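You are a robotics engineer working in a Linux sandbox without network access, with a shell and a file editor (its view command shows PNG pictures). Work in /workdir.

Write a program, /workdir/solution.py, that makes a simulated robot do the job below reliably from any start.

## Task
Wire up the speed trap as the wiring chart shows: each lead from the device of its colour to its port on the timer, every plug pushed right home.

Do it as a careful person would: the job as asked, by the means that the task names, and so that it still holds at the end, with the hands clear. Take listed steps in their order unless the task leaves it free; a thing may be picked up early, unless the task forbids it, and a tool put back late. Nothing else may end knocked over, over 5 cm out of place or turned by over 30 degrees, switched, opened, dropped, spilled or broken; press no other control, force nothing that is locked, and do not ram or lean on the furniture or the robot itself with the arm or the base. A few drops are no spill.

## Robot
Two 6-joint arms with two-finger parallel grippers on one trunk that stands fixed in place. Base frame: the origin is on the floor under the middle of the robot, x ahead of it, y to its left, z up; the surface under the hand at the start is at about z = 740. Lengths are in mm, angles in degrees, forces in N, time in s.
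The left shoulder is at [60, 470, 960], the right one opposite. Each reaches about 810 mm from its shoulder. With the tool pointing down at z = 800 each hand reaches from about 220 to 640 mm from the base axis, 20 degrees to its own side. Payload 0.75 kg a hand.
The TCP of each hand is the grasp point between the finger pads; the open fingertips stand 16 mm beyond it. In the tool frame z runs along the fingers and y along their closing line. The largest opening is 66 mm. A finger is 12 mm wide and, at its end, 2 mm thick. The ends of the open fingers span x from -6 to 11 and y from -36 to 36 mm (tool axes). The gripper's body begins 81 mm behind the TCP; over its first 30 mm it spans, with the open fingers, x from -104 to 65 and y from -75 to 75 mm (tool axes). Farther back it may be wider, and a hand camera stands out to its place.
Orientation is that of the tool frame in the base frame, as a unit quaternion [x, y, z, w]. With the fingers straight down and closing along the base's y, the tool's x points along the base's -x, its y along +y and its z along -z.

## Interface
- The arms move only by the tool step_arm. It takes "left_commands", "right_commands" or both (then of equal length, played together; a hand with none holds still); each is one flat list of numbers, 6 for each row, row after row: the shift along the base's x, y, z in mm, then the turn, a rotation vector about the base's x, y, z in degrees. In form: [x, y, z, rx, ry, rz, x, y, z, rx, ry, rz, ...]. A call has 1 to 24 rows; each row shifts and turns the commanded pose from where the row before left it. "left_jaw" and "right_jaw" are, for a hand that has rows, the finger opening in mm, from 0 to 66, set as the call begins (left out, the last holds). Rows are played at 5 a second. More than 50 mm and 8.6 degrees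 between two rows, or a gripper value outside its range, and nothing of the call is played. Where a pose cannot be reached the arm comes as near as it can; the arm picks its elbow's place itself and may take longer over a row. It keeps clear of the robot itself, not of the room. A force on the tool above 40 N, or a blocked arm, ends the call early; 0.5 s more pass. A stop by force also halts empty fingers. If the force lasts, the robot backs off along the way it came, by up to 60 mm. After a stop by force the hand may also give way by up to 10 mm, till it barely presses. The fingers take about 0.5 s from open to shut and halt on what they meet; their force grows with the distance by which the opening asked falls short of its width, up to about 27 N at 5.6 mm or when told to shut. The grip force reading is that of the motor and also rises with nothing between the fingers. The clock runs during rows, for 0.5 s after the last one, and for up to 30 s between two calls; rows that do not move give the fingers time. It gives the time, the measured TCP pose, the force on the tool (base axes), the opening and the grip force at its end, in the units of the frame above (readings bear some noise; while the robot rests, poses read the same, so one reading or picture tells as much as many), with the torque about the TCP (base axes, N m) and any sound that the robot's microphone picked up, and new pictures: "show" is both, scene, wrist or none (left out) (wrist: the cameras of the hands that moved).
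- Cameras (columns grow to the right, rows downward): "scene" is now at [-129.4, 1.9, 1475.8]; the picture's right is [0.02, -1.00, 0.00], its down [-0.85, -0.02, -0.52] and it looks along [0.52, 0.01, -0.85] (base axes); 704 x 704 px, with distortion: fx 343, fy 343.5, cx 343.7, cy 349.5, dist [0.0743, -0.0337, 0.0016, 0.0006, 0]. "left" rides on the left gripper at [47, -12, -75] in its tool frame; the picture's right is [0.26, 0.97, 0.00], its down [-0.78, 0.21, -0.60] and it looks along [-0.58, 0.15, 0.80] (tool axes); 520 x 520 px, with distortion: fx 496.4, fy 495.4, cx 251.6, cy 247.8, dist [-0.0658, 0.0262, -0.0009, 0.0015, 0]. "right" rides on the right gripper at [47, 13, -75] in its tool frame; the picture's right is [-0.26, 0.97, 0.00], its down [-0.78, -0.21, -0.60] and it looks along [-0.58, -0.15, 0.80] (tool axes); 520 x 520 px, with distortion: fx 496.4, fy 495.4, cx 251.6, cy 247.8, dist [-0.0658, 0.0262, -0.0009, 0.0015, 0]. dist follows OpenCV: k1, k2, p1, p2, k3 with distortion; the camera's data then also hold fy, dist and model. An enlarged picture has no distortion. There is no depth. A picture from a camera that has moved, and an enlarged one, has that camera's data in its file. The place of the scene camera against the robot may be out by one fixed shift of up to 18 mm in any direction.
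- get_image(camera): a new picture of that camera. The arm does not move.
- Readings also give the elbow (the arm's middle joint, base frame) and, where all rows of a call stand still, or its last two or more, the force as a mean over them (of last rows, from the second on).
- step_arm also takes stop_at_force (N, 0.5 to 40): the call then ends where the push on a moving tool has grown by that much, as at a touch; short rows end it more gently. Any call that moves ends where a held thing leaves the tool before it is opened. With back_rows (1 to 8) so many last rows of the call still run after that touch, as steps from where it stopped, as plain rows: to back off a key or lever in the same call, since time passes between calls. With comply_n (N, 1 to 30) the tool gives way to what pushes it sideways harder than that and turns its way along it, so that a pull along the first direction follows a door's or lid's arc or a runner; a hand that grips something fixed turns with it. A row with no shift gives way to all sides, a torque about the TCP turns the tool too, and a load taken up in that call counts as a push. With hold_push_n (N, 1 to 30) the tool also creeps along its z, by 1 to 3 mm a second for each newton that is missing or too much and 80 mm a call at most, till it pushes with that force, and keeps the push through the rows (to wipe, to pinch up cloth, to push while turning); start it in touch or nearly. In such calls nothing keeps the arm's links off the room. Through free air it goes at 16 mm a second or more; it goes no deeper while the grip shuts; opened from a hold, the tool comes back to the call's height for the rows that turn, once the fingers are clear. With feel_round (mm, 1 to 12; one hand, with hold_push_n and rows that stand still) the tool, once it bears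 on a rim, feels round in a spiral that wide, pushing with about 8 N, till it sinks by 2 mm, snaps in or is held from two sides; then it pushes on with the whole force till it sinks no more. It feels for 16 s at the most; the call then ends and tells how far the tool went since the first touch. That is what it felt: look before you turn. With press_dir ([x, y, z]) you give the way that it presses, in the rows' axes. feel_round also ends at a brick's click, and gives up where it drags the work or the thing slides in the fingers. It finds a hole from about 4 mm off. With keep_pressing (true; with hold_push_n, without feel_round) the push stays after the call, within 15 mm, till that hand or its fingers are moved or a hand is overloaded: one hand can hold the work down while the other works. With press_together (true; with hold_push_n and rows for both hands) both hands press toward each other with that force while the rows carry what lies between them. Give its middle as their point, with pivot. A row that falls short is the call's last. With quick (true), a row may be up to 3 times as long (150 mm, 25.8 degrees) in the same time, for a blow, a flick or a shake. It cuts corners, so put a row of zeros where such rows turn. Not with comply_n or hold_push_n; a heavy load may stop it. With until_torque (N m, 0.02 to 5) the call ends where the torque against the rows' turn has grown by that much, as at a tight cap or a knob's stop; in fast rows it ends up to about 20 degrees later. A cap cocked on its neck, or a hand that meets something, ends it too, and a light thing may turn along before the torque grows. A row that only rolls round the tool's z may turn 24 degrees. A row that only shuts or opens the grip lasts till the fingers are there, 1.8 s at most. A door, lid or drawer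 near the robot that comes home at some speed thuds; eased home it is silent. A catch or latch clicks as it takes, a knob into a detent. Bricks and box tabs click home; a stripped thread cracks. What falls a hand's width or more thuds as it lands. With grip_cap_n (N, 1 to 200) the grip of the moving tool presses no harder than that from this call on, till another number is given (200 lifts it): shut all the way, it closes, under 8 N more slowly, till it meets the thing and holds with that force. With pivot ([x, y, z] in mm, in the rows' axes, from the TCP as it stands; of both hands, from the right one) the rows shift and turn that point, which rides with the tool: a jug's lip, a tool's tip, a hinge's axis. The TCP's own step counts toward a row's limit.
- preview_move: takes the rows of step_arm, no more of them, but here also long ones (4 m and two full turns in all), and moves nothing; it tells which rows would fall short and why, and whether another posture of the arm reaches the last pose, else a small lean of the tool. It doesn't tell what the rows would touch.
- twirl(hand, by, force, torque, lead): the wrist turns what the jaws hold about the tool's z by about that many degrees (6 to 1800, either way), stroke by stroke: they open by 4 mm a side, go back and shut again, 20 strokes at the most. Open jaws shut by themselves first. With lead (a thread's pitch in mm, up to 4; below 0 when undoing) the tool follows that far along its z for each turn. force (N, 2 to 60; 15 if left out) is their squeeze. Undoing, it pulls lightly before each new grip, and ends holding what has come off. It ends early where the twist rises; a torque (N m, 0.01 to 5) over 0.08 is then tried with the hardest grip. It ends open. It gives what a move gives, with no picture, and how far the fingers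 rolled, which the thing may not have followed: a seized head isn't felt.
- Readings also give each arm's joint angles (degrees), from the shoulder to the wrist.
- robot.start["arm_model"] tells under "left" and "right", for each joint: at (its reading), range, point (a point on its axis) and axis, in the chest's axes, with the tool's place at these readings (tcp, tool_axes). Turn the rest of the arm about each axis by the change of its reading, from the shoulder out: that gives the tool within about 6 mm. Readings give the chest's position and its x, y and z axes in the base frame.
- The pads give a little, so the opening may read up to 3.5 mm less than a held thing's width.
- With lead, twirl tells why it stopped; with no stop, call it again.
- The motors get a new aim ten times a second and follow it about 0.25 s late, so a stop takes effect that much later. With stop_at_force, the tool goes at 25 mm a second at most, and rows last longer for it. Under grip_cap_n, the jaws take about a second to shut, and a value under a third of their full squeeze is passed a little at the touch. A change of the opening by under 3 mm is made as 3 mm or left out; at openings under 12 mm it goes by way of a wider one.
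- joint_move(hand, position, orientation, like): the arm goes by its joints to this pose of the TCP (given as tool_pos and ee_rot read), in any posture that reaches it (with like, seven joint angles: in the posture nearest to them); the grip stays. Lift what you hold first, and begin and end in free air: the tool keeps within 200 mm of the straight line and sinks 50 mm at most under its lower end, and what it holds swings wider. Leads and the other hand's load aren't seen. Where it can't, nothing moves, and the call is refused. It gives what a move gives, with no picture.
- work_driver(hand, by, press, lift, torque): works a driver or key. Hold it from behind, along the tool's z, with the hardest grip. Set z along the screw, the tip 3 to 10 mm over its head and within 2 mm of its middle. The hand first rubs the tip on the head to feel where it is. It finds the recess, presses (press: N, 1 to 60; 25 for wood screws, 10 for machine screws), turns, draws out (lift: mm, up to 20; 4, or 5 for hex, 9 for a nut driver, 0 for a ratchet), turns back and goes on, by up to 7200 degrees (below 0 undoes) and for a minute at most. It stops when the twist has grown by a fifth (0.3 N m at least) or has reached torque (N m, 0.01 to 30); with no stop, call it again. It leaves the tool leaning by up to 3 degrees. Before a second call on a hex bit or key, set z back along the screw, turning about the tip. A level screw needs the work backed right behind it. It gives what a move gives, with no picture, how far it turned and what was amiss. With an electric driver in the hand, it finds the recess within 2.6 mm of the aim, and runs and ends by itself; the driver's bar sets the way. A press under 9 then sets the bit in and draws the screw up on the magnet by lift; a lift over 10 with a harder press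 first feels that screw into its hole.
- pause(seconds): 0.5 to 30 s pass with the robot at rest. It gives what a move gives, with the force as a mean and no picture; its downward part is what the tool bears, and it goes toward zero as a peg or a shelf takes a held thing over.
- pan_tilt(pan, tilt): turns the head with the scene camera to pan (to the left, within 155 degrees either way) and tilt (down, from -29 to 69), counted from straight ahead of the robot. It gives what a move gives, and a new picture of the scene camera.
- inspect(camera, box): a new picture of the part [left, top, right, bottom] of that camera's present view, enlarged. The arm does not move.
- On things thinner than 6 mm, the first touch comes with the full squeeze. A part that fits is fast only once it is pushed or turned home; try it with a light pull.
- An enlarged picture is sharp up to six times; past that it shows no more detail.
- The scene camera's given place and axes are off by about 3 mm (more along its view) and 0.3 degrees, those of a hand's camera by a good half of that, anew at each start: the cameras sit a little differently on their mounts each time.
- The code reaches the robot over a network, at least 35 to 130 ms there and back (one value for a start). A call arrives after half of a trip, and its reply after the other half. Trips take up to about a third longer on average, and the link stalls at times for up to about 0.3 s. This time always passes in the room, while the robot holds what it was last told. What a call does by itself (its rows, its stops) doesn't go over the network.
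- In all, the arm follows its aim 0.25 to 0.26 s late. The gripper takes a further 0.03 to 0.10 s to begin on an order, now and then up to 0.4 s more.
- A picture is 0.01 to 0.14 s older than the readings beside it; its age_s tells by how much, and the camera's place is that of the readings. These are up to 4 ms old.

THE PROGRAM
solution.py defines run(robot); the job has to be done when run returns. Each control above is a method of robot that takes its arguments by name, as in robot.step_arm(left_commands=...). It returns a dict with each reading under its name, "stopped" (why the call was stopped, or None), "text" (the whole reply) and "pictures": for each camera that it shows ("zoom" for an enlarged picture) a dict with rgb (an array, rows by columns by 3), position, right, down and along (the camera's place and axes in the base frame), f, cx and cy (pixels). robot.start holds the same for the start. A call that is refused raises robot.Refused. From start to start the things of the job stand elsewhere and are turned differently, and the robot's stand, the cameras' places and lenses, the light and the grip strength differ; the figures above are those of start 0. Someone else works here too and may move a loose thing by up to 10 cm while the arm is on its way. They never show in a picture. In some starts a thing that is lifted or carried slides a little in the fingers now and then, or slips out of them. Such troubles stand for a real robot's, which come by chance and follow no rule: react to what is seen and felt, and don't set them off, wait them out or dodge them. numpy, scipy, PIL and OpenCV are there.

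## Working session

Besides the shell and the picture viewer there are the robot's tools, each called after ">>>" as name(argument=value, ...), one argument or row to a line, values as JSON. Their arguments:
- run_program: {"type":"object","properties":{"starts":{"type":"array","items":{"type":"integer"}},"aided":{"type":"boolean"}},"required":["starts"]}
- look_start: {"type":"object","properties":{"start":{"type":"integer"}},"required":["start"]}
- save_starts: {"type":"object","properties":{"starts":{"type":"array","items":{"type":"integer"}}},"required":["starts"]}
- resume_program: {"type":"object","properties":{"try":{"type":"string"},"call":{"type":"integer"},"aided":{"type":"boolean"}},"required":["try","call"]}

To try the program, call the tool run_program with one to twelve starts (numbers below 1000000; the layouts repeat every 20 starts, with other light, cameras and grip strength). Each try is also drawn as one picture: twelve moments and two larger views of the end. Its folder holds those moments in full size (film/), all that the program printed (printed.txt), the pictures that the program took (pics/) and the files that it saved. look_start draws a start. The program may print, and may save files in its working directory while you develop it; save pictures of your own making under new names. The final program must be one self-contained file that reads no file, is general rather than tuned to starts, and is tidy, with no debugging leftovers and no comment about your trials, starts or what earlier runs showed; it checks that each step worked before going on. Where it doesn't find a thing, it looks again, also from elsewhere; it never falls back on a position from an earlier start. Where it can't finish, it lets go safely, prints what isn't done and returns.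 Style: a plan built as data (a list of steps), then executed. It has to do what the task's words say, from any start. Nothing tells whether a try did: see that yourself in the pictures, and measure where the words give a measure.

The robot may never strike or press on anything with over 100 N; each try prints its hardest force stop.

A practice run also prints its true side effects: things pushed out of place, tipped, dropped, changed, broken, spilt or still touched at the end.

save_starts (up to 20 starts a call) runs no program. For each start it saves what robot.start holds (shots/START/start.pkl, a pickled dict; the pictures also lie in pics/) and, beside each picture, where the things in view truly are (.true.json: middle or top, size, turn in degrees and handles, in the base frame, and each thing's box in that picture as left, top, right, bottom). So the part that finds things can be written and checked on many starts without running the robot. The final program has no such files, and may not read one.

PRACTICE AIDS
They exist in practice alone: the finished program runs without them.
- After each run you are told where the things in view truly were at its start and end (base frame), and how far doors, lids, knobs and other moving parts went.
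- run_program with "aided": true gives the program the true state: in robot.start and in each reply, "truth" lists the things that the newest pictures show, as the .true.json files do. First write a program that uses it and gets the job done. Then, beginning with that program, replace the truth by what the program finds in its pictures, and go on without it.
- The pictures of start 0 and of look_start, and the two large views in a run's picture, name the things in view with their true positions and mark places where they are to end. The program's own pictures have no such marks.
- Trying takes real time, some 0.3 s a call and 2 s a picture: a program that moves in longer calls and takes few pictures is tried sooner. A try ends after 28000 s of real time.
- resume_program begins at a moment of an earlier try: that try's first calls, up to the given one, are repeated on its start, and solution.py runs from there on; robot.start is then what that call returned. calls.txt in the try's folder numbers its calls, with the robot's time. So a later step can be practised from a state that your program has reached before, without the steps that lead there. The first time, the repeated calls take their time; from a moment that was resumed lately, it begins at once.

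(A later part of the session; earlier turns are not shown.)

```bash
cd /workdir; cat src/a_head.py src/b_view.py src/c_panel.py src/d_locate.py
```

```text
"""Wires up the speed trap: each lead from the device of its colour to its port on the timer.

The head camera finds the ports and the plugs. One hand takes a plug; its own camera and that of
the other hand, which watches from the side, guide the pin into the port and show when it is home.
Lengths are in mm, angles in degrees, forces in N.
"""
import math
from dataclasses import dataclass, field

import cv2
import numpy as np
from scipy import ndimage
from scipy.optimize import least_squares
from scipy.spatial.transform import Rotation

# The wiring chart: colour of the lead, its device, its port on the timer, kind of plug.
CHART = [
    ("white", "POWER", "timer DC IN", "barrel"),
    ("green", "START", "timer START", "jack"),
    ("yellow", "RESET", "timer RESET", "jack"),
    ("blue", "DISPLAY", "timer OUT", "flat"),
    ("red", "FINISH", "timer FINISH", "jack"),
]
KIND = {colour: kind for colour, _, _, kind in CHART}
HUES = {"yellow": 49, "green": 138, "blue": 217, "red": 358}

# Sizes of the kit. The timer's ports run from left to right in the order of the chart's rows.
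TABLE_Z = 740.0
PORT_HEIGHT = 34.0
TIMER_PITCH = 42.0
HOLE = {"jack": (2.3, 2.3), "barrel": (3.3, 3.3), "flat": (6.55, 2.8)}
RING_WIDTH = 0.75

UP = np.array([0.0, 0.0, 1.0])


class Setback(Exception):
    """A step did not work out."""


# ---------------------------------------------------------------- geometry

def turn(vector):
    return Rotation.from_rotvec(np.radians(vector)).as_matrix()


def turn_of(matrix):
    return np.degrees(Rotation.from_matrix(matrix).as_rotvec())


def unit(vector):
    vector = np.asarray(vector, float)
    return vector / np.linalg.norm(vector, axis=-1, keepdims=True)


def squared_up(matrix):
    u, _, vt = np.linalg.svd(np.asarray(matrix, float))
    return u @ vt


def heading(vector):
    return math.degrees(math.atan2(vector[1], vector[0]))


def wrapped(angle):
    return (angle + 180.0) % 360.0 - 180.0


@dataclass
class Pose:
    p: np.ndarray
    R: np.ndarray

    def __matmul__(self, other):
        return Pose(self.p + self.R @ other.p, self.R @ other.R)

    def inverse(self):
        return Pose(-self.R.T @ self.p, self.R.T)

    def place(self, points):
        return np.asarray(points, float) @ self.R.T + self.p

    def local(self, points):
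        return (np.asarray(points, float) - self.p) @ self.R

    def shifted(self, shift):
        return Pose(self.p + shift, self.R)

    def nudged(self, change):
        """Shifted by change[:3] and turned about its own origin by change[3:], in the outer axes."""
        return Pose(self.p + change[:3], turn(change[3:]) @ self.R)

    def change_to(self, other):
        return np.r_[other.p - self.p, turn_of(other.R @ self.R.T)]


def level_pose(point, yaw):
    return Pose(np.array(point, float), turn([0, 0, yaw]))


# ---------------------------------------------------------------- pictures

class View:
    """A picture with its lens and the pose of its camera."""

    def __init__(self, picture):
        self.rgb = picture["rgb"].astype(np.float32)
        axes = np.array([picture["right"], picture["down"], picture["along"]], float).T
        self.pose = Pose(np.array(picture["position"], float), squared_up(axes))
        self.focal = np.array([picture["f"], picture.get("fy", picture["f"])], float)
        self.centre = np.array([picture["cx"], picture["cy"]], float)
        self.dist = np.array(picture.get("dist", np.zeros(5)), float)
        self.size = np.array(self.rgb.shape[1::-1])

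    def pixels(self, points, pose=None):
        local = (pose or self.pose).local(points)
        depth = np.maximum(local[..., 2], 1.0)
        x, y = np.clip(local[..., 0] / depth, -1.5, 1.5), np.clip(local[..., 1] / depth, -1.5, 1.5)
        k1, k2, p1, p2, k3 = self.dist
        r2 = x * x + y * y
        gain = 1 + r2 * (k1 + r2 * (k2 + r2 * k3))
        bent = np.stack([x * gain + 2 * p1 * x * y + p2 * (r2 + 2 * x * x),
                         y * gain + 2 * p2 * x * y + p1 * (r2 + 2 * y * y)], -1)
        return bent * self.focal + self.centre

    def rays(self, pixels):
        lens = np.array([[self.focal[0], 0, self.centre[0]], [0, self.focal[1], self.centre[1]], [0, 0, 1]])
        flat = cv2.undistortPoints(np.asarray(pixels, float).reshape(-1, 1, 2), lens, self.dist).reshape(-1, 2)
        return (np.c_[flat, np.ones(len(flat))] @ self.pose.R.T).reshape(np.shape(pixels)[:-1] + (3,))

    def at_height(self, pixels, z):
        rays = self.rays(pixels)
        return self.pose.p + rays * ((z - self.pose.p[2]) / rays[..., 2:])

    def shows(self, pixels, margin=2):
        return np.all((pixels >= margin) & (pixels <= self.size - 1 - margin), axis=-1)

    def pixels_per_mm(self, point):
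        return self.focal[0] / max(self.pose.local(point)[2], 1.0)

    def colours(self, points):
        """The colours seen at a grid of points, and where the grid lies in the picture."""
        pixels = self.pixels(points)
        return sampled(self.rgb, pixels), self.shows(pixels)


def sampled(image, pixels):
    pixels = pixels.astype(np.float32)
    return cv2.remap(image, pixels[..., 0], pixels[..., 1], cv2.INTER_LINEAR, borderMode=cv2.BORDER_REPLICATE)


def blurred(image, sigma):
    return cv2.GaussianBlur(image, (0, 0), sigma)


def grid(origin, across, down, width, height):
    return origin + np.arange(width)[None, :, None] * across + np.arange(height)[:, None, None] * down


def mosaic(views, points):
    """The grid of points as seen by whichever view shows each best."""
    image = np.zeros(points.shape, np.float32)
    best = np.zeros(points.shape[:2])
    for view in views:
        pixels = view.pixels(points)
        inset = np.minimum(pixels, view.size - 1 - pixels).min(-1)
        better = inset > best
        image[better] = sampled(view.rgb, pixels)[better]
        best[better] = inset[better]
    return image, best > 1


def colour_mask(rgb, colour):
    hue, saturation, value = cv2.split(cv2.cvtColor(np.asarray(rgb, np.float32) / 255, cv2.COLOR_RGB2HSV))
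    if colour == "white":
        return (saturation < 0.33) & (value > 0.38)
    least = 0.52 if colour == "blue" else 0.38
    return (np.abs(wrapped(hue - HUES[colour])) < 26) & (saturation > least) & (value > 0.12)


def peak(score):
    """The place (column, row) of the highest score, to a fraction of a pixel, and that score."""
    row, column = np.unravel_index(np.argmax(score), score.shape)
    padded = np.pad(score, 1, mode="reflect")[row:row + 3, column:column + 3]

    def fraction(a, b, c):
        return 0.5 * (c - a) / max(2 * b - a - c, 1e-9)

    return np.array([column + fraction(*padded[1]), row + fraction(*padded[:, 1])]), float(score[row, column])


def peaks(score, least, spacing):
    tops = (score == ndimage.maximum_filter(score, spacing)) & (score > least)
    return sorted(((float(score[r, c]), c, r) for r, c in zip(*np.nonzero(tops))), reverse=True)


# ---------------------------------------------------------------- the ports

def hole_distance(kind, u, v):
    """How far points lie outside the rim of a port's hole."""
    half_width, half_height = HOLE[kind]
    if kind == "flat":
        return np.maximum(np.abs(u) - half_width, np.abs(v) - half_height)
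    return np.hypot(u, v) - half_width


def port_scores(image, kind, scale, quiet):
    """How well each place of a flattened picture shows a dark hole of this kind in a plain face."""
    grey = np.log(blurred(image.mean(-1), 0.22 * scale) + 20)
    down, across = np.gradient(grey * scale)
    strength = np.hypot(across, down) + 0.12
    reach = math.ceil((HOLE[kind][0] + 5) * scale)
    v, u = np.mgrid[-reach:reach + 1, -reach:reach + 1] / scale
    outside = hole_distance(kind, u, v)
    outward_v, outward_u = np.gradient(outside * scale)
    rim = np.exp(-0.5 * (outside / 0.2) ** 2)
    plain = ((outside > 1.8) & (outside < 4.5)) | (outside < -1.1)
    score = cv2.filter2D(across / strength, -1, rim * outward_u / rim.sum())
    score += cv2.filter2D(down / strength, -1, rim * outward_v / rim.sum())
    return score - quiet * cv2.filter2D(1 - 0.12 / strength, -1, plain / plain.sum())


def face_patch(view, frame, half_width, half_height, scale):
    """The part of the devices' front plane round the frame's origin, flattened."""
    nu, nv = round(half_width * scale), round(half_height * scale)
    across, down = -frame.R[:, 1] / scale, -frame.R[:, 2] / scale
    points = grid(frame.p - nu * across - nv * down, across, down, 2 * nu + 1, 2 * nv + 1)
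    return (*view.colours(points), points)


def locate_port(view, frame, kind, reach, quiet=0.4):
    """Where the view shows a port within reach of the frame's origin, and how well."""
    scale, rim = 8, HOLE[kind][0] + 5
    image, shown, points = face_patch(view, frame, reach + rim, reach + rim, scale)
    cut = round(rim * scale)
    inner = slice(cut, -cut)
    score = np.where(shown, port_scores(image, kind, scale, quiet), -1)[inner, inner]
    (column, row), quality = peak(score)
    return points[cut, cut] - (column * frame.R[:, 1] + row * frame.R[:, 2]) / scale, quality


@dataclass
class Port:
    name: str
    colour: str
    frame: Pose
    label: np.ndarray = field(default=None, repr=False)

    @property
    def kind(self):
        return KIND[self.colour]


LABEL_RISE, LABEL_HALF, LABEL_SCALE = 21.0, (18.0, 10.0), 3


class Panel:
    """The fronts of the devices. Its x runs into the ports, its y to the left along the row."""

    def __init__(self, ports):
        self.ports = {port.name: port for port in ports}
        middle = self.ports[CHART[len(CHART) // 2][2]].frame
        self.frame = middle.shifted(-PORT_HEIGHT * UP)
        self.table = self.frame.p[2]
        self.inward, self.left = middle.R[:, 0], middle.R[:, 1]
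        self.yaw = heading(self.inward)
        self.span = [f(self.frame.local(port.frame.p)[1] for port in ports) for f in (min, max)]


def rough_row(view):
    """The two ends of the row of devices, from the coloured boxes in a wide picture."""
    points = grid(np.array([760.0, 700.0, TABLE_Z + 50]), np.array([0, -2.0, 0]), np.array([-2.0, 0, 0]), 700, 230)
    image, shown = view.colours(points)
    boxes = []
    for colour in ("yellow", "blue"):
        mask = (colour_mask(image, colour) & shown).astype(np.uint8)
        for operation, size in ((cv2.MORPH_CLOSE, 7), (cv2.MORPH_OPEN, 15), (cv2.MORPH_CLOSE, 31)):
            mask = cv2.morphologyEx(mask, operation, np.ones((size, size)))
        labels, count = ndimage.label(mask)
        if count == 0:
            raise Setback(f"the {colour} device is not in sight")
        spots = points[labels == 1 + np.argmax(np.bincount(labels.ravel())[1:])]
        boxes.append([np.percentile(spots[:, 0], 5) + 25, spots[:, 1].mean(), TABLE_Z + PORT_HEIGHT])
    left, right = sorted(np.array(boxes), key=lambda point: -point[1])
    along = unit(left - right)
    return left + 110 * along, right - 70 * along


def port_candidates(view, frame):
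    """Dark holes on the plane through the frame: (quality, kind, pixel, colour round it)."""
    scale = 4
    image, shown, points = face_patch(view, frame, 200, 70, scale)
    shown = ndimage.binary_erosion(shown, iterations=5 * scale)
    scores = np.array([port_scores(image, kind, scale, 1.0) for kind in HOLE])
    found = []
    for quality, column, row in peaks(np.where(shown, scores.max(0), 0), 0.15, 12 * scale)[:12]:
        kind = list(HOLE)[np.argmax(scores[:, row, column])]
        spot, _ = locate_port(view, Pose(points[row, column], frame.R), kind, 1.0)
        below, _, _ = face_patch(view, Pose(spot - 9 * UP, frame.R), 8, 3, 1)
        found.append((quality, kind, view.pixels(spot), np.median(below, axis=(0, 1))))
    return found


def face_colour(rgb):
    return next((colour for colour in HUES if colour_mask([[rgb]], colour).all()), "plain")


def find_panel(views, left, right):
    """The ten ports from enlarged pictures of the row between two rough ends."""
    axes = turn([0, 0, heading(left - right) - 90])
    height = TABLE_Z + PORT_HEIGHT
    found = []
    for view in views:
        middle = view.at_height(view.size / 2, height)
        origin = right + axes[:, 1] * ((middle - right) @ axes[:, 1])
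        for quality, kind, pixel, rgb in port_candidates(view, Pose(origin, axes)):
            found.append(dict(quality=quality, kind=kind, spot=view.at_height(pixel, height), rgb=rgb,
                              face=face_colour(rgb)))
    holes = []
    for hole in sorted(found, key=lambda hole: -hole["quality"]):
        if all(np.linalg.norm(hole["spot"] - other["spot"]) > 8 for other in holes):
            holes.append(hole)

    def in_line(a, b):
        normal = np.cross(unit(a["spot"] - b["spot"]), UP)
        return [hole for hole in holes if abs((hole["spot"] - a["spot"]) @ normal) < 2]

    lines = [in_line(a, b) for i, a in enumerate(holes) for b in holes[:i]]
    row = max(lines, key=lambda line: sum(hole["quality"] for hole in line), default=[])
    row.sort(key=lambda hole: -hole["spot"] @ axes[:, 1])
    plain = [hole for hole in row if hole["face"] == "plain"]
    timer = None
    for first in range(len(plain) - len(CHART) + 1):
        run = plain[first:first + len(CHART)]
        gaps = np.linalg.norm(np.diff([hole["spot"] for hole in run], axis=0), axis=1)
        if [hole["kind"] for hole in run] == [kind for *_, kind in CHART] and np.all(np.abs(gaps - TIMER_PITCH) < 3):
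            timer = run
    if timer is None:
        raise Setback("the timer's ports are not in sight")

    chosen = []
    for (colour, device, timer_port, kind), hole in zip(CHART, timer):
        own = [other for other in row if other["kind"] == kind and not any(other is taken for taken in timer)
               and other["face"] == (colour if colour in HUES else "plain")]
        if not own:
            raise Setback(f"the port of {device} is not in sight")
        chosen += [(timer_port, colour, hole), (device, colour, max(own, key=lambda other: other["quality"]))]

    eye = views[0].pose.p
    gain = TIMER_PITCH * (len(timer) - 1) / np.linalg.norm(timer[0]["spot"] - timer[-1]["spot"])
    spots = eye + gain * (np.array([hole["spot"] for *_, hole in chosen]) - eye)
    middle = spots.mean(0)
    along = np.linalg.svd(spots - middle)[2][0]
    along *= np.sign(along @ axes[:, 1])
    axes = turn([0, 0, heading(along) - 90])
    ports = []
    for (name, colour, _), spot in zip(chosen, spots):
        frame = Pose(middle + along * ((spot - middle) @ along), axes)
        points = face_patch(views[0], frame.shifted(LABEL_RISE * UP), *LABEL_HALF, LABEL_SCALE)[2]
        best = min(views, key=lambda view: np.abs(view.pixels(frame.p) - view.size / 2).max())
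        ports.append(Port(name, colour, frame, best.colours(points)[0].mean(-1)))
    return Panel(ports)


# ---------------------------------------------------------------- where a hand camera truly is

def fine_detail(grey, scale):
    grey = blurred(grey, 0.3 * scale)
    return grey - blurred(grey, 3.0 * scale)


def locate_label(view, port, reach):
    """Where the view shows the lettering above a port, and how well it matches."""
    scale = LABEL_SCALE
    frame = port.frame.shifted(LABEL_RISE * UP)
    image, shown, points = face_patch(view, frame, LABEL_HALF[0] + reach, LABEL_HALF[1] + reach, scale)
    pattern = fine_detail(port.label, scale)
    score = cv2.matchTemplate(fine_detail(image.mean(-1), scale), pattern, cv2.TM_CCOEFF_NORMED)
    dv, du = pattern.shape[0] // 2, pattern.shape[1] // 2
    whole = ndimage.minimum_filter(shown, pattern.shape)[dv:-dv, du:-du]
    (column, row), quality = peak(np.where(whole, score, -1))
    return points[dv, du] - (column * frame.R[:, 1] + row * frame.R[:, 2]) / scale, quality


@dataclass
class Sighting:
    """A known point of the devices, the pixel at which a view shows it, and that pixel's error."""
    point: np.ndarray
    pixel: np.ndarray
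    spread: float


def landmarks(view, panel, covariance):
    """Labels and ports, each looked for as far round its place as the camera's pose is in doubt."""
    sightings = []
    for port in panel.ports.values():
        sight = port.frame.p - view.pose.p
        facing, scale = unit(sight) @ panel.inward, view.pixels_per_mm(port.frame.p)
        if facing < 0.17 or view.pose.local(port.frame.p)[2] < 40:
            continue
        sway = np.cross(unit(sight), np.r_[np.eye(3), np.radians(np.cross(np.eye(3), sight))])
        reach = min(2.0 + 2.5 * math.sqrt(np.trace(sway.T @ covariance @ sway)) / facing, 48.0)
        if not view.shows(view.pixels(port.frame.p), -(reach + 20) * scale):
            continue
        spread = 0.25 + 0.12 * scale
        spot, quality = locate_label(view, port, reach)
        if quality > 0.62:
            sightings.append(Sighting(port.frame.p + LABEL_RISE * UP, view.pixels(spot), spread))
        if reach < 10:
            spot, quality = locate_port(view, port.frame, port.kind, reach)
            if quality > 0.3:
                sightings.append(Sighting(port.frame.p, view.pixels(spot), spread))
    return sightings


def fit_camera(view, sightings, guess, covariance):
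    """The change of the guessed pose that explains the sightings, its covariance, and how many it explains."""
    root = np.linalg.cholesky(covariance)

    def misses(x, group):
        camera = guess.nudged(root @ x)
        return np.ravel([(view.pixels(s.point, camera) - s.pixel) / s.spread for s in group])

    def solve(group):
        return least_squares(lambda x: np.r_[misses(x, group), x], np.zeros(6), method="lm")

    group = list(sightings)
    while True:
        result = solve(group)
        if not group or np.abs(result.fun).max() < 3.5:
            return root @ result.x, root @ np.linalg.solve(result.jac.T @ result.jac, root.T), len(group)
        group = min((group[:i] + group[i + 1:] for i in range(len(group))), key=lambda rest: solve(rest).cost)


def locate_camera(view, panel, covariance):
    """Moves the view to where the devices show its camera to be. Returns as fit_camera does."""
    guess, known = view.pose, covariance
    for _ in range(3):
        change, known, count = fit_camera(view, landmarks(view, panel, known), guess, covariance)
        view.pose = guess.nudged(change)
    return change, known, count
```

```bash
cd /workdir; cat src/e_plug.py src/f_arm.py
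```

```text
# ---------------------------------------------------------------- the plugs

def rounded_part(*profile):
    angles = np.linspace(0, 2 * np.pi, 32, endpoint=False)
    return np.array([(x, radius * math.cos(a), radius * math.sin(a)) for x, radius in profile for a in angles])


def boxy_part(corner, *profile):
    angles = np.radians([a + quarter for quarter in (0, 90, 180, 270) for a in (1, 30, 60, 89)])
    cos, sin = np.cos(angles), np.sin(angles)
    return np.array([(x, np.sign(c) * (width - corner) + corner * c, np.sign(s) * (height - corner) + corner * s)
                     for x, width, height in profile for c, s in zip(cos, sin)])


# A plug is its relief, its body and its pin. Its x runs along the pin from the body's front.
RELIEF = rounded_part((-38, 2.8), (-28, 4.05))
ROUND_BODY = rounded_part((-28, 5.0), (-27.7, 5.7), (-27, 6.0), (0, 6.0))
SHAPES = {
    "jack": (RELIEF, ROUND_BODY, rounded_part((0, 1.68), (12, 1.68), (13.8, 0.95))),
    "barrel": (RELIEF, ROUND_BODY, rounded_part((0, 2.7), (7.6, 2.7), (9.5, 1.45))),
    "flat": (RELIEF, boxy_part(1.4, (-28, 7.9, 4.7), (-26.6, 9, 5.8), (-1.4, 9, 5.8), (0, 7.9, 4.7)),
             boxy_part(0.05, (0, 6, 2.3), (6.9, 6, 2.3), (9.05, 5.3, 0.8))),
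}
PIN = {kind: parts[2][:, 0].max() for kind, parts in SHAPES.items()}
THICKNESS = {kind: 2 * parts[1][:, 1].max() for kind, parts in SHAPES.items()}
AXIS_HEIGHT = 6.0


class Hull:
    """The outline of a convex part in a view."""

    def __init__(self, view, points):
        pixels = view.pixels(points)
        order = cv2.convexHull(pixels.astype(np.float32), returnPoints=False)[:, 0]
        self.points, self.pixels = points[order], pixels[order]
        sides = np.roll(self.pixels, -1, 0) - self.pixels
        self.lengths = np.linalg.norm(sides, axis=1)
        self.normals = sides[:, ::-1] * [1, -1] / np.maximum(self.lengths, 1e-9)[:, None]

    def clearance(self, pixels):
        return (pixels @ self.normals.T - (self.pixels * self.normals).sum(1)).max(1)

    def samples(self, spacing):
        ends = np.cumsum(self.lengths)
        along = np.arange(spacing / 2, ends[-1], spacing)
        side = np.searchsorted(ends, along)
        share = ((ends[side] - along) / self.lengths[side])[:, None]
        return share * self.points[side] + (1 - share) * np.roll(self.points, -1, 0)[side], self.normals[side]


class Edges:
    """The edges that a view shows near the outline of a plug, measured across that outline in mm."""

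    def __init__(self, view, colour, pose, reach, covers, wall=None):
        scale = view.pixels_per_mm(pose.p)
        hulls = [Hull(view, pose.place(part)) for part in SHAPES[KIND[colour]]]
        hiding = [Hull(view, cover) for cover in covers]
        found = []
        for part, hull in enumerate(hulls):
            points, normals = hull.samples((1.0, 1.0, 0.5)[part] * scale)
            pixels = view.pixels(points)
            free = view.shows(pixels, reach * scale)
            if wall is not None:
                free &= wall.local(points)[:, 0] < (-0.5 if part == 2 else 3.0)
            for other in hulls[:part] + hulls[part + 1:] + hiding:
                free &= other.clearance(pixels) > (1.0 if other in hiding else 0.4) * scale
            found.append((points[free], normals[free], np.full(free.sum(), part)))
        self.points, self.normals, self.parts = (np.concatenate(column) for column in zip(*found))
        pixels = view.pixels(self.points)
        local = pose.local(self.points)
        moved = [view.pixels((pose @ Pose(step[:3], turn(step[3:]))).place(local)) for step in 0.1 * np.eye(6)]
        self.gains = np.stack([((other - pixels) * self.normals).sum(1) for other in moved], 1) / (0.1 * scale)
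        self.blur = max(0.16, 0.45 / scale)
        self.step = self.blur / 2
        self.offsets = self.step * np.arange(-math.ceil(reach / self.step) - 5, math.ceil(reach / self.step) + 6)
        self.strength = np.zeros((len(pixels), len(self.offsets)))
        if len(pixels):
            self.measure(view, colour, pixels, scale)

    def measure(self, view, colour, pixels, scale):
        across = pixels[:, None] + self.normals[:, None] * self.offsets[:, None] * scale
        along = (self.normals[:, ::-1] * [1, -1])[:, None] * 0.25 * scale
        rgb = ndimage.gaussian_filter1d(sum(sampled(view.rgb, across + k * along) for k in (-1, 0, 1)) / 3, 1.2, axis=1)
        rise = np.linalg.norm(np.gradient(rgb, axis=1), axis=-1) / (rgb.mean(-1) + 40)
        crest = rise == ndimage.maximum_filter1d(rise, 3, axis=1)
        self.strength = crest * rise ** 2 / (rise ** 2 + 0.02 ** 2)
        before, after = np.roll(rise, 1, 1), np.roll(rise, -1, 1)
        self.places = self.offsets + crest * self.step * 0.5 * (after - before) / (2 * rise - before - after + 1e-9)
        own = colour_mask(rgb, colour)
        inside, outside = np.roll(own, 4, 1), np.roll(own, -4, 1)
        likely = np.where(inside, np.where(outside & (colour != "white"), 0.5, 1.0), 0.25)
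        self.strength *= np.where((self.parts < 2)[:, None], likely, 1.0)

    def scores(self, changes, spread):
        table = ndimage.gaussian_filter1d(self.strength, spread / self.step, axis=1, mode="constant")
        table = np.minimum(table * 2.5 * spread / self.step, 1.0)
        index = np.rint((changes @ self.gains.T - self.offsets[0]) / self.step).astype(int)
        return table[np.arange(len(table)), np.clip(index, 0, len(self.offsets) - 1)].sum(1)

    def matches(self, change, spread):
        """For each point of the outline, the offset of the edge that goes with it, and its support."""
        if not len(self.points):
            return np.zeros(0), np.zeros(0)
        weights = self.strength * np.exp(-0.5 * ((self.places - (self.gains @ change)[:, None]) / spread) ** 2)
        return (weights * self.places).sum(1) / (weights.sum(1) + 1e-9), weights.max(1)


def fit_plug(views, colour, guess, doubt, covers=(), wall=None):
    """The plug's pose near a guess, and for each view how well it shows relief, body and pin."""
    doubt = np.asarray(doubt, float)
    draws = np.random.default_rng(0).normal(size=(3000, 6))
    pose, done = guess, np.zeros(6)
    for reach in (min(2.2 * (doubt[:3].max() + 0.25 * doubt[4:].max()) + 1, 9), 2.0, 1.0):
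        sets = [Edges(view, colour, pose, reach, covers, wall) for view in views]
        change = np.zeros(6)
        if reach > 2:
            scores = sum(edges.scores(draws * doubt, 0.6) for edges in sets)
            change = doubt * draws[np.argmax(scores - (draws ** 2).sum(1))]
        for width in (3, 3, 2, 2, 1.4, 1.4, 1, 1)[0 if reach > 1 else 4:]:
            normal, pull = np.diag(doubt ** -2), -done / doubt ** 2
            for edges in sets:
                offsets, support = edges.matches(change, width * edges.blur)
                weighted = edges.gains.T * (support / (support + 0.3) / (3 * edges.blur) ** 2)
                normal, pull = normal + weighted @ edges.gains, pull + weighted @ offsets
            change = np.linalg.solve(normal, pull)
        pose, done = pose @ Pose(change[:3], turn(change[3:])), done + change
    supports = [(edges.matches(change, 1.5 * edges.blur)[1], edges.parts) for edges in sets]
    return pose, np.array([[s[parts == k].sum() / max((parts == k).sum(), 6) for k in range(3)] for s, parts in supports])


# ---------------------------------------------------------------- the arms

class Kinematics:
    """The joint chain of one arm, from the robot's own model of it."""

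    def __init__(self, model, chest):
        self.joints = [i for i, axis in enumerate(model["axis"]) if np.any(axis)]
        self.home = np.array(model["at"])[self.joints]
        self.limits = np.array(model["range"])[self.joints]
        self.points = chest.place(np.array(model["point"])[self.joints])
        self.axes = unit(np.array(model["axis"])[self.joints]) @ chest.R.T
        self.tool = chest @ Pose(np.array(model["tcp"]), squared_up(np.array(model["tool_axes"]).T))

    def forward(self, angles):
        """The tool's pose, and how it shifts and turns per degree of each joint."""
        frame = Pose(np.zeros(3), np.eye(3))
        axes, points = [], []
        for axis, point, twist in zip(self.axes, self.points, turn(self.axes * (angles - self.home)[:, None])):
            axes.append(frame.R @ axis)
            points.append(frame.place(point))
            frame = frame @ Pose(point - twist @ point, twist)
        tool = frame @ self.tool
        return tool, np.vstack([np.radians(np.cross(axes, tool.p - np.array(points))).T, np.transpose(axes)])

    def inverse(self, pose, angles):
        """The joint angles for a pose, and whether they reach it."""
        angles = np.array(angles, float)
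        for _ in range(25):
            tool, jacobian = self.forward(angles)
            error = tool.change_to(pose)
            if np.abs(error).max() < 0.002:
                return angles, bool(np.all((angles > self.limits[:, 0]) & (angles < self.limits[:, 1])))
            step = np.linalg.solve(jacobian.T @ jacobian + 1e-4 * np.eye(6), jacobian.T @ error)
            angles += step * min(1.0, 20 / np.abs(step).max())
        return angles, False


def tool_axes(yaw, tilt, roll=0.0):
    """Fingers down and leaning forward by tilt, rolled about the forward line, turned by yaw."""
    return turn([0, 0, yaw]) @ turn([roll, 0, 0]) @ turn([0, -tilt, 0]) @ np.diag([-1.0, 1.0, -1.0])


FINGER = np.array([(9.2, 0, 15.4), (9.2, 1.6, 15.4), (-0.9, 0, 15.4), (-0.9, 1.6, 15.4),
                   (-18.5, 4.3, -40), (-8, 30, -40), (18.7, 31, -40), (18.7, 0, -40)])
FINGERTIP = np.array([4.1, 0.0, 15.4])
WIDE = 66.0


def finger_hulls(tool, width):
    """The corners of the two wedge-shaped fingers."""
    return [tool.place((FINGER + [0, width / 2, 0]) * [1, side, 1]) for side in (-1, 1)]


def finger_shift(view, tool, width):
    """By how much the dark fingers appear shifted in their own camera's view, and how clearly."""
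    points, normals = (np.concatenate(part) for part in
                       zip(*(Hull(view, corners).samples(4) for corners in finger_hulls(tool, width))))
    near = (tool.local(points)[:, 2] > -12) & view.shows(view.pixels(points), 12)
    points, normals = points[near], normals[near]
    grey = np.log(blurred(view.rgb.max(-1), 1.0) + 15)
    shift, cube = np.zeros(3), np.mgrid[-4:5, -4:5, -4:5].reshape(3, -1).T
    for step, span in ((1.4, 4), (0.45, 2), (0.15, 1.5)):
        pixels = view.pixels(points + (shift + step * cube)[:, None])
        scores = np.clip(sampled(grey, pixels + span * normals) - sampled(grey, pixels - span * normals), -0.3, 0.8).mean(1)
        shift = shift + step * cube[np.argmax(scores)]
    return shift, scores.max()


class Calibration:
    """What an arm's readings are off by: joint angles, the arm's place, and its camera's seat."""

    PRIOR = np.array([1.2, 0.8, 0.8, 2.8, 2.0, 2.5] + [12.0] * 3 + [0.5] * 3 + [0.2] * 3)
    UNEXPLAINED = np.array([0.5] * 3 + [0.15] * 3)

    def __init__(self, chain, mount):
        self.chain, self.mount = chain, mount
        self.mean, self.covariance = np.zeros(len(self.PRIOR)), np.diag(self.PRIOR ** 2)

    def tool(self, angles):
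        return self.chain.forward(angles + self.mean[:6])[0].shifted(self.mean[6:9])

    def angles(self, tool, near):
        angles, reached = self.chain.inverse(tool.shifted(-self.mean[6:9]), near + self.mean[:6])
        return angles - self.mean[:6], reached

    @property
    def seat(self):
        return self.mount @ Pose(self.mean[9:12], turn(self.mean[12:]))

    def learn(self, view, angles, panel):
        tool, jacobian = self.chain.forward(angles + self.mean[:6])
        camera = tool @ self.seat
        jacobian[:3] += np.radians(np.cross(jacobian[3:].T, camera.p - tool.p)).T
        effects = np.hstack([jacobian, np.eye(6, 3), np.kron(np.eye(2), camera.R)])
        before = effects @ self.covariance @ effects.T + np.diag(self.UNEXPLAINED ** 2)
        change, after, count = locate_camera(view, panel, before)
        if count >= 2:
            gain = np.linalg.solve(before, effects @ self.covariance).T
            self.mean = self.mean + gain @ change
            self.covariance = self.covariance - gain @ (before - after) @ gain.T
        return count


# A sliding joint trails its aim by about so many degrees, and gives so much to the arm's weight.
JOINT_DRAG = np.array([0.12, 0.73, 0.3, 0.1, 0.15, 0.1])
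JOINT_GIVE = np.array([0.0, 0.3, 0.4, 0.0, 0.0, 0.0])
JOINT_STIFFNESS = np.array([76.0, 265.0, 260.0, 30.0, 115.0, 11.0])  # N m per radian
STILL = np.zeros(6)


class Arm:
    """One arm: its readings, its commanded pose and its true pose."""

    def __init__(self, robot, side):
        self.robot, self.side = robot, side
        self.sign = 1 if side == "left" else -1
        start = robot.start
        chest = Pose(np.array(start["chest position"]), squared_up(np.array(start["chest axes"]).T))
        self.chain = Kinematics(start["arm_model"][side], chest)
        self.take(start)
        self.aim = self.read
        self.bias = -JOINT_GIVE * self.chain.forward(self.angles)[1][2]
        self.lens = View(start["pictures"][side])
        shift, clearness = finger_shift(self.lens, self.read, self.width)
        self.fit = Calibration(self.chain, self.read.inverse() @ self.lens.pose.shifted(-shift * (clearness > 0.3)))

    def take(self, reply):
        self.read = Pose(np.array(reply[f"{self.side}_tool_pos"], float),
                         Rotation.from_quat(reply[f"{self.side}_ee_rot"]).as_matrix())
        rounded = np.array(reply[f"{self.side}_joint angles"])[self.chain.joints]
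        tool, jacobian = self.chain.forward(rounded)
        self.angles = rounded + np.linalg.solve(jacobian.T @ jacobian + np.eye(6), jacobian.T @ tool.change_to(self.read))
        self.force = np.array(reply[f"{self.side}_ft_force"], float)
        self.width = reply[f"{self.side}_gripper_width"]

    @property
    def pose(self):
        return self.fit.tool(self.angles)

    def view(self, picture):
        view = View(picture)
        view.pose = self.pose @ self.fit.seat
        return view

    def look(self):
        return self.view(self.robot.get_image(camera=self.side)["pictures"][self.side])

    def zoom(self, point, half_width):
        camera = self.pose @ self.fit.seat
        half = max(half_width * self.lens.focal[0] / camera.local(point)[2], self.lens.size[0] / 12)
        middle = np.clip(self.lens.pixels(point, camera), half, self.lens.size - half)
        box = [int(value) for value in np.r_[middle - half, middle + half]]
        reply = self.robot.inspect(camera=self.side, box=box)
        return self.view(reply["pictures"]["zoom"])

    def sag(self, angles):
        return self.bias + JOINT_GIVE * self.chain.forward(angles)[1][2]

    def rows_to(self, angles, speed):
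        """Rows that bring the aim to these angles. Shifts count in tenths of a mm, as the robot takes them."""
        start = self.aim
        change = start.change_to(self.chain.forward(angles + self.sag(angles))[0])
        count = max(1, math.ceil(np.linalg.norm(change[:3]) / speed), math.ceil(np.linalg.norm(change[3:]) / 7))
        rows = []
        for share in np.arange(1, count + 1) / count:
            row = self.aim.change_to(start.nudged(share * change))
            rows.append(np.r_[row[:3].round(1), row[3:].round(2)])
            self.aim = self.aim.nudged(rows[-1])
        return rows

    def play(self, rows, jaw=None, **options):
        if jaw is not None:
            options[f"{self.side}_jaw"] = float(jaw)
        for first in range(0, len(rows), 24):
            flat = [float(value) for row in rows[first:first + 24] for value in row]
            reply = self.robot.step_arm(**{f"{self.side}_commands": flat}, **options)
            self.take(reply)
            if "commanded pose is now the measured" in reply["text"]:
                self.aim = self.read
                break
        return reply

    def learn_sag(self, before, led, trust):
        """Each joint that has slid shows how far from its aim it rests."""
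        moved, lag = self.angles - before, led - self.angles
        slack = JOINT_DRAG + 0.1
        self.bias += trust * np.where(np.abs(moved) > 0.08, lag - np.sign(moved) * JOINT_DRAG,
                                      lag - np.clip(lag, -slack, slack))

    def angles_for(self, pose, near=None):
        angles, reached = self.fit.angles(pose, self.angles if near is None else near)
        if not reached:
            raise Setback(f"the {self.side} hand cannot reach there")
        return angles

    def go(self, *poses, speed=40.0, jaw=None, rest=1, trust=0.8, **options):
        """Moves through true poses, each joint's aim leading it by its drag, and rests there."""
        goals = [self.angles]
        for pose in poses:
            goals.append(self.angles_for(pose, goals[-1]))
        rows = []
        for before, goal in zip(goals, goals[1:]):
            led = goal + JOINT_DRAG * np.clip((goal - before) / 0.1, -1, 1)
            rows += self.rows_to(led, speed)
        reply = self.play(rows + [STILL] * rest, jaw, **options)
        if not reply["stopped"]:
            self.learn_sag(before, led, trust)
        return reply

    def relax(self, jaw=None):
        self.play(self.rows_to(self.angles, 40.0) + [STILL], jaw)

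    def press(self, pose, force, trim=STILL):
        """Aims so far beyond a pose that the soft joints bear this force there, and no other."""
        goal = self.angles_for(pose)
        levers = np.degrees(self.chain.forward(goal)[1]) / 1000
        onward = np.linalg.solve(levers, np.r_[force, 0, 0, 0])
        led = goal + trim + np.degrees(levers[:3].T @ force / JOINT_STIFFNESS)
        led += JOINT_DRAG * np.clip(10 * onward / np.abs(onward).max(), -1, 1)
        return self.play(self.rows_to(led, 3.0) + [STILL])
```

```bash
cd /workdir; cat src/g_table.py src/h_hand.py src/i_job.py; cat solution.py; cat dev/off.py dev/dbg.py
```

```text
# ---------------------------------------------------------------- what lies on the table

BODY_MIDDLE = 14.0


def plug_kernels(kind, yaw):
    """Weights round a lying plug's middle: for the colour of its body and cord, and for its dark pin."""
    down, right = np.mgrid[-32:33, -32:33]
    cos, sin = math.cos(math.radians(yaw)), math.sin(math.radians(yaw))
    u, v = -down * cos - right * sin, np.abs(down * sin - right * cos)
    half, pin = THICKNESS[kind] / 2, HOLE[kind][0]

    def box(u0, u1, v0, v1):
        inside = ((u >= u0) & (u <= u1) & (v >= v0) & (v <= v1)).astype(np.float32)
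        return inside / inside.sum()

    body = box(-13, 13, 0, half - 1) - 0.6 * box(-13, 13, half + 2.5, half + 5.5)
    body += 0.3 * box(-28, -17, 0, 2) - 0.3 * box(19, 27, 0, half) - 0.2 * box(-27, -20, 6, 9)
    return body, box(17, 23, 0, pin - 1) - box(19, 28, pin + 2, pin + 5)


@dataclass
class Plug:
    colour: str
    pose: Pose
    support: float


class TableMap:
    """The table from above at one pixel a mm, as some views show it."""

    def __init__(self, views, panel, near, far, covers=()):
        """near and far are opposite corners of the part that is mapped, in the panel's frame."""
        self.views, self.panel, self.covers = views, panel, covers
        self.corner = np.array([min(far[0], -4), far[1], AXIS_HEIGHT])
        height, width = (int(value) for value in self.corner[:2] - near)
        self.points = grid(panel.frame.place(self.corner), -panel.left, -panel.inward, width, max(height, 1))
        self.rgb, self.shown = mosaic(views, self.points)
        for corners in covers:
            pixels = views[0].pixels(self.points).reshape(-1, 2)
            self.shown &= Hull(views[0], corners).clearance(pixels).reshape(self.shown.shape) > 6
        self.masks = {colour: colour_mask(self.rgb, colour) & self.shown for colour in HUES}
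        bare = self.shown & colour_mask(self.rgb, "white")
        nearest = ndimage.distance_transform_edt(~bare, return_distances=False, return_indices=True)
        filled = np.clip(blurred(self.rgb, 0.7)[tuple(nearest)], 0, 255)
        ground = cv2.medianBlur(filled.astype(np.uint8), 45) + 1.0
        self.dark = (self.shown & (self.rgb.mean(-1) < 0.72 * ground.mean(-1))).astype(np.float32)
        self.masks["white"] = bare * np.clip(((filled / ground).mean(-1) - 1.015) / 0.03, 0, 1)

    def index(self, points):
        return (self.corner[:2] - self.panel.frame.local(points)[..., :2])[..., ::-1]

    def candidates(self, colour):
        kind, mask = KIND[colour], self.masks[colour].astype(np.float32)
        yaws, scores = np.arange(0, 360, 10), []
        for yaw in yaws:
            body, pin = plug_kernels(kind, yaw)
            scores.append(cv2.filter2D(mask, -1, body, borderType=cv2.BORDER_CONSTANT))
            if colour == "white":
                scores[-1] = 0.7 * scores[-1] + 0.6 * cv2.filter2D(self.dark, -1, pin, borderType=cv2.BORDER_CONSTANT)
        scores = np.array(scores)
        for score, column, row in peaks(scores.max(0), 0.55, 13)[:6]:
            middle = level_pose(self.points[row, column], self.panel.yaw + yaws[np.argmax(scores[:, row, column])])
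            yield score, middle.shifted(BODY_MIDDLE * middle.R[:, 0])

    def plugs(self, colour):
        """The plugs of this colour that lie on the table, the clearest first."""
        found = []
        for score, guess in self.candidates(colour):
            view = min(self.views, key=lambda view: np.abs(view.pixels(guess.p) / view.size - 0.5).max())
            pose, support = fit_plug([view], colour, guess, (2, 1.5, 0.7, 1, 1, 4), self.covers)
            found.append(Plug(colour, pose, support[0] @ [0.2, 0.5, 0.3]))
            found[-1].dbg = (score, support[0])
        return sorted(found, key=lambda plug: -plug.support)


# ---------------------------------------------------------------- one plug into one port

GRIP_BACK, GRIP_DEPTH = 17.0, 11.3
STANDOFF = 13.0


def usual_hold(tilt):
    """Where a plug sits in the tool's frame when it was taken with the fingers leaning by tilt."""
    axes = tool_axes(0, tilt)
    return Pose(np.array([-GRIP_BACK, 0, 0]) - GRIP_DEPTH * axes[:, 2], axes).inverse()


class Insertion:
    """Guides a held plug into a port, by the holding hand's camera and by that of the watching hand."""

    def __init__(self, arm, watcher, port, hold, roll):
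        self.arm, self.watcher, self.port, self.hold, self.roll = arm, watcher, port, hold, roll
        self.pin, self.trim = PIN[port.kind], np.zeros(6)
        self.anchors = {arm: np.zeros(3), watcher: np.zeros(3)}

    @property
    def plug(self):
        return self.arm.pose @ self.hold

    @property
    def tip(self):
        """The pin's tip in the port's frame."""
        return self.port.frame.local(self.plug.place([self.pin, 0, 0]))

    def tool_at(self, depth):
        """The tool's pose with the plug in line and its tip so deep in the port."""
        plug = self.port.frame @ Pose(np.array([depth - self.pin, 0, 0]), turn([self.roll, 0, 0]))
        return plug @ self.hold.inverse()

    def anchored(self, arm, view, reach):
        """Shifts the view so that it shows the port's hole exactly where that is taken to be."""
        view.pose = view.pose.shifted(self.anchors[arm])
        quality = 0.0
        if reach:
            spot, quality = locate_port(view, self.port.frame, self.port.kind, reach)
            if quality > 0.25:
                sight = unit(spot - view.pose.p)
                shift = self.port.frame.p - spot
                shift -= sight * (shift @ sight)
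                self.anchors[arm] += shift
                view.pose = view.pose.shifted(shift)
        return quality

    def measure(self, reach, doubt):
        focus = self.plug.place([-4, 0, 0])
        own, side = self.arm.look(), self.watcher.zoom(focus, 42)
        qualities = [self.anchored(arm, view, reach) for arm, view in ((self.arm, own), (self.watcher, side))]
        covers = finger_hulls(self.arm.pose.shifted(self.anchors[self.arm]), THICKNESS[self.port.kind])
        plug, support = fit_plug([own, side], self.port.colour, self.plug, doubt, covers, self.port.frame)
        self.debug(own, side, plug, covers, qualities, support)
        self.hold = self.arm.pose.inverse() @ plug
        return qualities, support

    def approach(self, *depths):
        for depth in depths:
            self.arm.go(self.tool_at(depth), speed=1.0, trust=0.45 if depth < 0 else 0.0)
            print("   approach %.1f" % depth, self.tip, turn_of(self.plug.R), self.arm.force)

    def push(self, force):
        arm = self.arm
        arm.press(self.tool_at(self.tip[0] + 0.5), force * self.port.frame.R[:, 0], self.trim)
        self.trim = self.trim + 0.5 * (arm.angles_for(self.tool_at(self.tip[0])) - arm.angles)
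        print("   push %.0f" % force, self.tip, turn_of(self.plug.R), arm.force, self.trim)


# ---------------------------------------------------------------- the job

class Job:
    def __init__(self, robot):
        self.robot = robot
        self.arms = [Arm(robot, "left"), Arm(robot, "right")]
        self.panel = None

    def other(self, arm):
        return self.arms[arm is self.arms[0]]

    def park(self, arm):
        arm.go(Pose(np.array([300, arm.sign * 470, 930.0]), tool_axes(0, 15)), jaw=WIDE, rest=0, trust=0.0)

    def scene_zoom(self, wide, point, half):
        middle = np.clip(wide.pixels(point), half, wide.size - half)
        box = [int(value) for value in np.r_[middle - half, middle + half]]
        return View(self.robot.inspect(camera="scene", box=box)["pictures"]["zoom"])

    def find_ports(self):
        self.wide = View(self.robot.get_image(camera="scene")["pictures"]["scene"])
        left, right = rough_row(self.wide)
        views = [self.scene_zoom(self.wide, left + share * (right - left), 62) for share in (0.17, 0.5, 0.83)]
        self.panel = find_panel(views, left, right)

    def calibrate(self, arm):
        panel = self.panel
        end = panel.span[arm.sign > 0] - arm.sign * 60
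        for back, height, yaw in ((190, 130, 0), (150, 100, 20), (220, 160, -15)):
            arm.go(Pose(panel.frame.place([-back, end, height]), tool_axes(panel.yaw - arm.sign * yaw, 22)), jaw=WIDE, rest=2)
            count = arm.fit.learn(arm.look(), arm.angles, panel)
            print("calibrate", arm.side, count, arm.fit.mean)
            if count >= 4:
                return
        raise Setback(f"the {arm.side} hand's camera does not find the devices")

    def pick(self, arm, colour, plug, tilt):
        panel, kind = self.panel, KIND[colour]
        hold = usual_hold(tilt)
        for doubt in ((3, 3, 1, 1, 1, 5), (1.5, 1.5, 1, 1, 1, 2)):
            grasp = plug @ hold.inverse()
            arm.go(grasp @ Pose(np.array([12.0, 0, -55]), np.eye(3)), jaw=WIDE, rest=2)
            view = arm.look()
            count = arm.fit.learn(view, arm.angles, panel)
            seen, support = fit_plug([view], colour, plug, doubt, finger_hulls(arm.pose, WIDE))
            print("hover", count, plug.change_to(seen), support)
            self.note("hover", view, seen, colour, finger_hulls(arm.pose, WIDE))
            plug = level_pose(seen.p, heading(seen.R[:, 0]))
            break
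        grasp = plug @ hold.inverse()
        arm.go(grasp.shifted(30 * UP), grasp.shifted(20 * UP), speed=15, jaw=THICKNESS[kind] + 14)
        print("above", grasp.shifted(20 * UP).change_to(arm.pose))
        arm.go(grasp.shifted(-1.0 * UP), speed=5, trust=0.0)
        print("down", grasp.change_to(arm.pose), arm.force)
        arm.play([STILL] * 4, jaw=0)
        print("grip", grasp.change_to(arm.pose), arm.force, arm.width)
        hold = arm.pose.inverse() @ plug
        arm.go(grasp.shifted(60 * UP), speed=15, trust=0.0)
        print("lifted", arm.width)
        return hold

    def watch_pose(self, watcher, port):
        mount = watcher.fit.mount
        sight = unit([0, 0, 22] - mount.p)
        for yaw, tilt in ((68, 37), (60, 35), (76, 37), (52, 32)):
            axes = tool_axes(self.panel.yaw - watcher.sign * yaw, tilt)
            for distance in range(310, 520, 30):
                tool = Pose(port.frame.p - axes @ (mount.p + distance * sight), axes)
                angles, reached = watcher.fit.angles(tool, watcher.angles)
                if reached and angles[2] > 40 and abs(angles[4]) > 15:
                    return tool
        raise Setback(f"the {watcher.side} hand finds no place from which to watch {port.name}")


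import sys; sys.path.insert(0,'/workdir/dev')
from dbg import *
def run(robot):
    job=Job(robot); L,R=job.arms
    for a in job.arms: job.park(a)
    job.find_ports(); pn=job.panel
    truth=robot.get_image(camera='scene')['truth']
    for a in job.arms: job.calibrate(a); job.park(a)
    for arm,colour,name,pickfn in ((L,'yellow','RESET',max),(R,'blue','DISPLAY',min),(L,'white','POWER',max)):
        t=pickfn([t for t in truth if t['name']==colour+' plug'],key=lambda t:t['centre'][1])
        yaw=t['yaw']+90; kind=KIND[colour]
        plug=level_pose(t['centre'],yaw)@Pose(np.array([19-PIN[kind]/2,0,0]),np.eye(3))
        plug=plug.shifted(arm.fit.mean[6:9]); plug.p[2]=pn.table+6
        hold=job.pick(arm,colour,plug,18)
        port=pn.ports[name]; w=job.other(arm); ins=Insertion(arm,w,port,hold,0)
        arm.go(ins.tool_at(-40).shifted(35*UP),ins.tool_at(-22),speed=20)
        w.go(job.watch_pose(w,port),rest=3); print('watch',w.fit.learn(w.look(),w.angles,pn))
        ins.approach(-17)
        ins.measure(7,(3,1.5,2,2,4,3)); ins.approach(-13,-10)
        ins.measure(3,(1,1,1,1,2,1.5)); ins.approach(-7,-4,-1.5,3)
        for k,f in enumerate((3,6,9,12,15,18,21,24,27)):
            ins.push(f)
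            if k%2==1: ins.measure(0,(1.5,1,1,1,2,1.5)); print('   seen',ins.tip,turn_of(ins.plug.R))
        arm.relax(); arm.relax(jaw=30)
        arm.go(arm.pose.shifted(50*UP-15*pn.inward),speed=15); w.zoom(port.frame.p,40)
        for a in (w,arm): job.park(a)
    robot.get_image(camera='scene')
    print('\n'*30)
import sys,json,glob,pickle,time; sys.path.insert(0,'/workdir/dev')
import numpy as np, cv2
from core import *
np.set_printoptions(precision=2,suppress=True,linewidth=200)
def pic(f):
    f=f[:-4] if f.endswith('.png') else f
    j=json.load(open(f+'.json')); j['rgb']=cv2.imread(f+'.png')[...,::-1].copy(); return j
def vw(f): return View(pic(f))
def surveys():
    out={}
    for d in glob.glob('/workdir/runs/00[34]_start*'): out[int(d.split('start')[1])]=d
    return dict(sorted(out.items()))
def panel_of(s):
    d=surveys()[s]
    l,r=rough_row(vw(d+'/pics/001_scene'))
    return find_panel([vw(f) for f in sorted(glob.glob(d+'/pics/*zoom.png'))[1:]],l,r)
def save(ims,ncol=3,sc=1,f='/workdir/tmp/a.png'):
    ims=[np.clip(i,0,255).astype(np.uint8) for i in ims]
    if sc!=1: ims=[cv2.resize(i,None,fx=sc,fy=sc,interpolation=cv2.INTER_AREA if sc<1 else cv2.INTER_CUBIC) for i in ims]
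    h=max(i.shape[0] for i in ims); w=max(i.shape[1] for i in ims)
    ims=[cv2.copyMakeBorder(i,0,h-i.shape[0],0,w-i.shape[1],0) for i in ims]
    while len(ims)%ncol: ims.append(np.zeros_like(ims[0]))
    cv2.imwrite(f,np.vstack([np.hstack(ims[i:i+ncol]) for i in range(0,len(ims),ncol)])[...,::-1])
def overlay(v,pose,colour,covers=(),sc=1,wall=None):
    im=np.clip(v.rgb,0,255).astype(np.uint8).copy()
    if sc!=1: im=cv2.resize(im,None,fx=sc,fy=sc,interpolation=cv2.INTER_CUBIC)
    e=Edges(v,colour,pose,1.0,covers,wall)
    for c in covers: cv2.polylines(im,[((Hull(v,c).pixels+.5)*sc-.5).astype(np.int32)],True,(0,255,255),1)
    for p in v.pixels(e.points): cv2.circle(im,tuple(np.rint(((p+.5)*sc-.5)*16).astype(int)),10,(255,0,255),-1,cv2.LINE_AA,4)
    return im
from off import *
N=[0]
def keep(tag,ims,ncol=2):
    N[0]+=1; save(ims,ncol,1,f'd{N[0]:03d}_{tag}.jpg')
def _debug(self,own,side,plug,covers,q,support):
    print('  measure q',np.array(q),'support',support.ravel(),'moved',self.plug.change_to(plug),'anchors',*self.anchors.values())
    ims=[]
    for v in (own,side):
        im=overlay(v,plug,self.port.colour,covers,wall=self.port.frame)
        cv2.circle(im,tuple(np.rint(v.pixels(self.port.frame.p)).astype(int)),2,(0,255,0),-1); ims.append(im)
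    keep('m',ims)
    for v in (own,side): v.rgb=v.rgb.astype(np.uint8)
    pickle.dump((own,side,self.plug,plug,self.arm.pose.shifted(self.anchors[self.arm]),self.port),open(f'd{N[0]:03d}.pkl','wb'))
Insertion.debug=_debug
Job.note=lambda self,tag,v,plug,colour,covers: keep(tag,[overlay(v,plug,colour,covers)],1)
```

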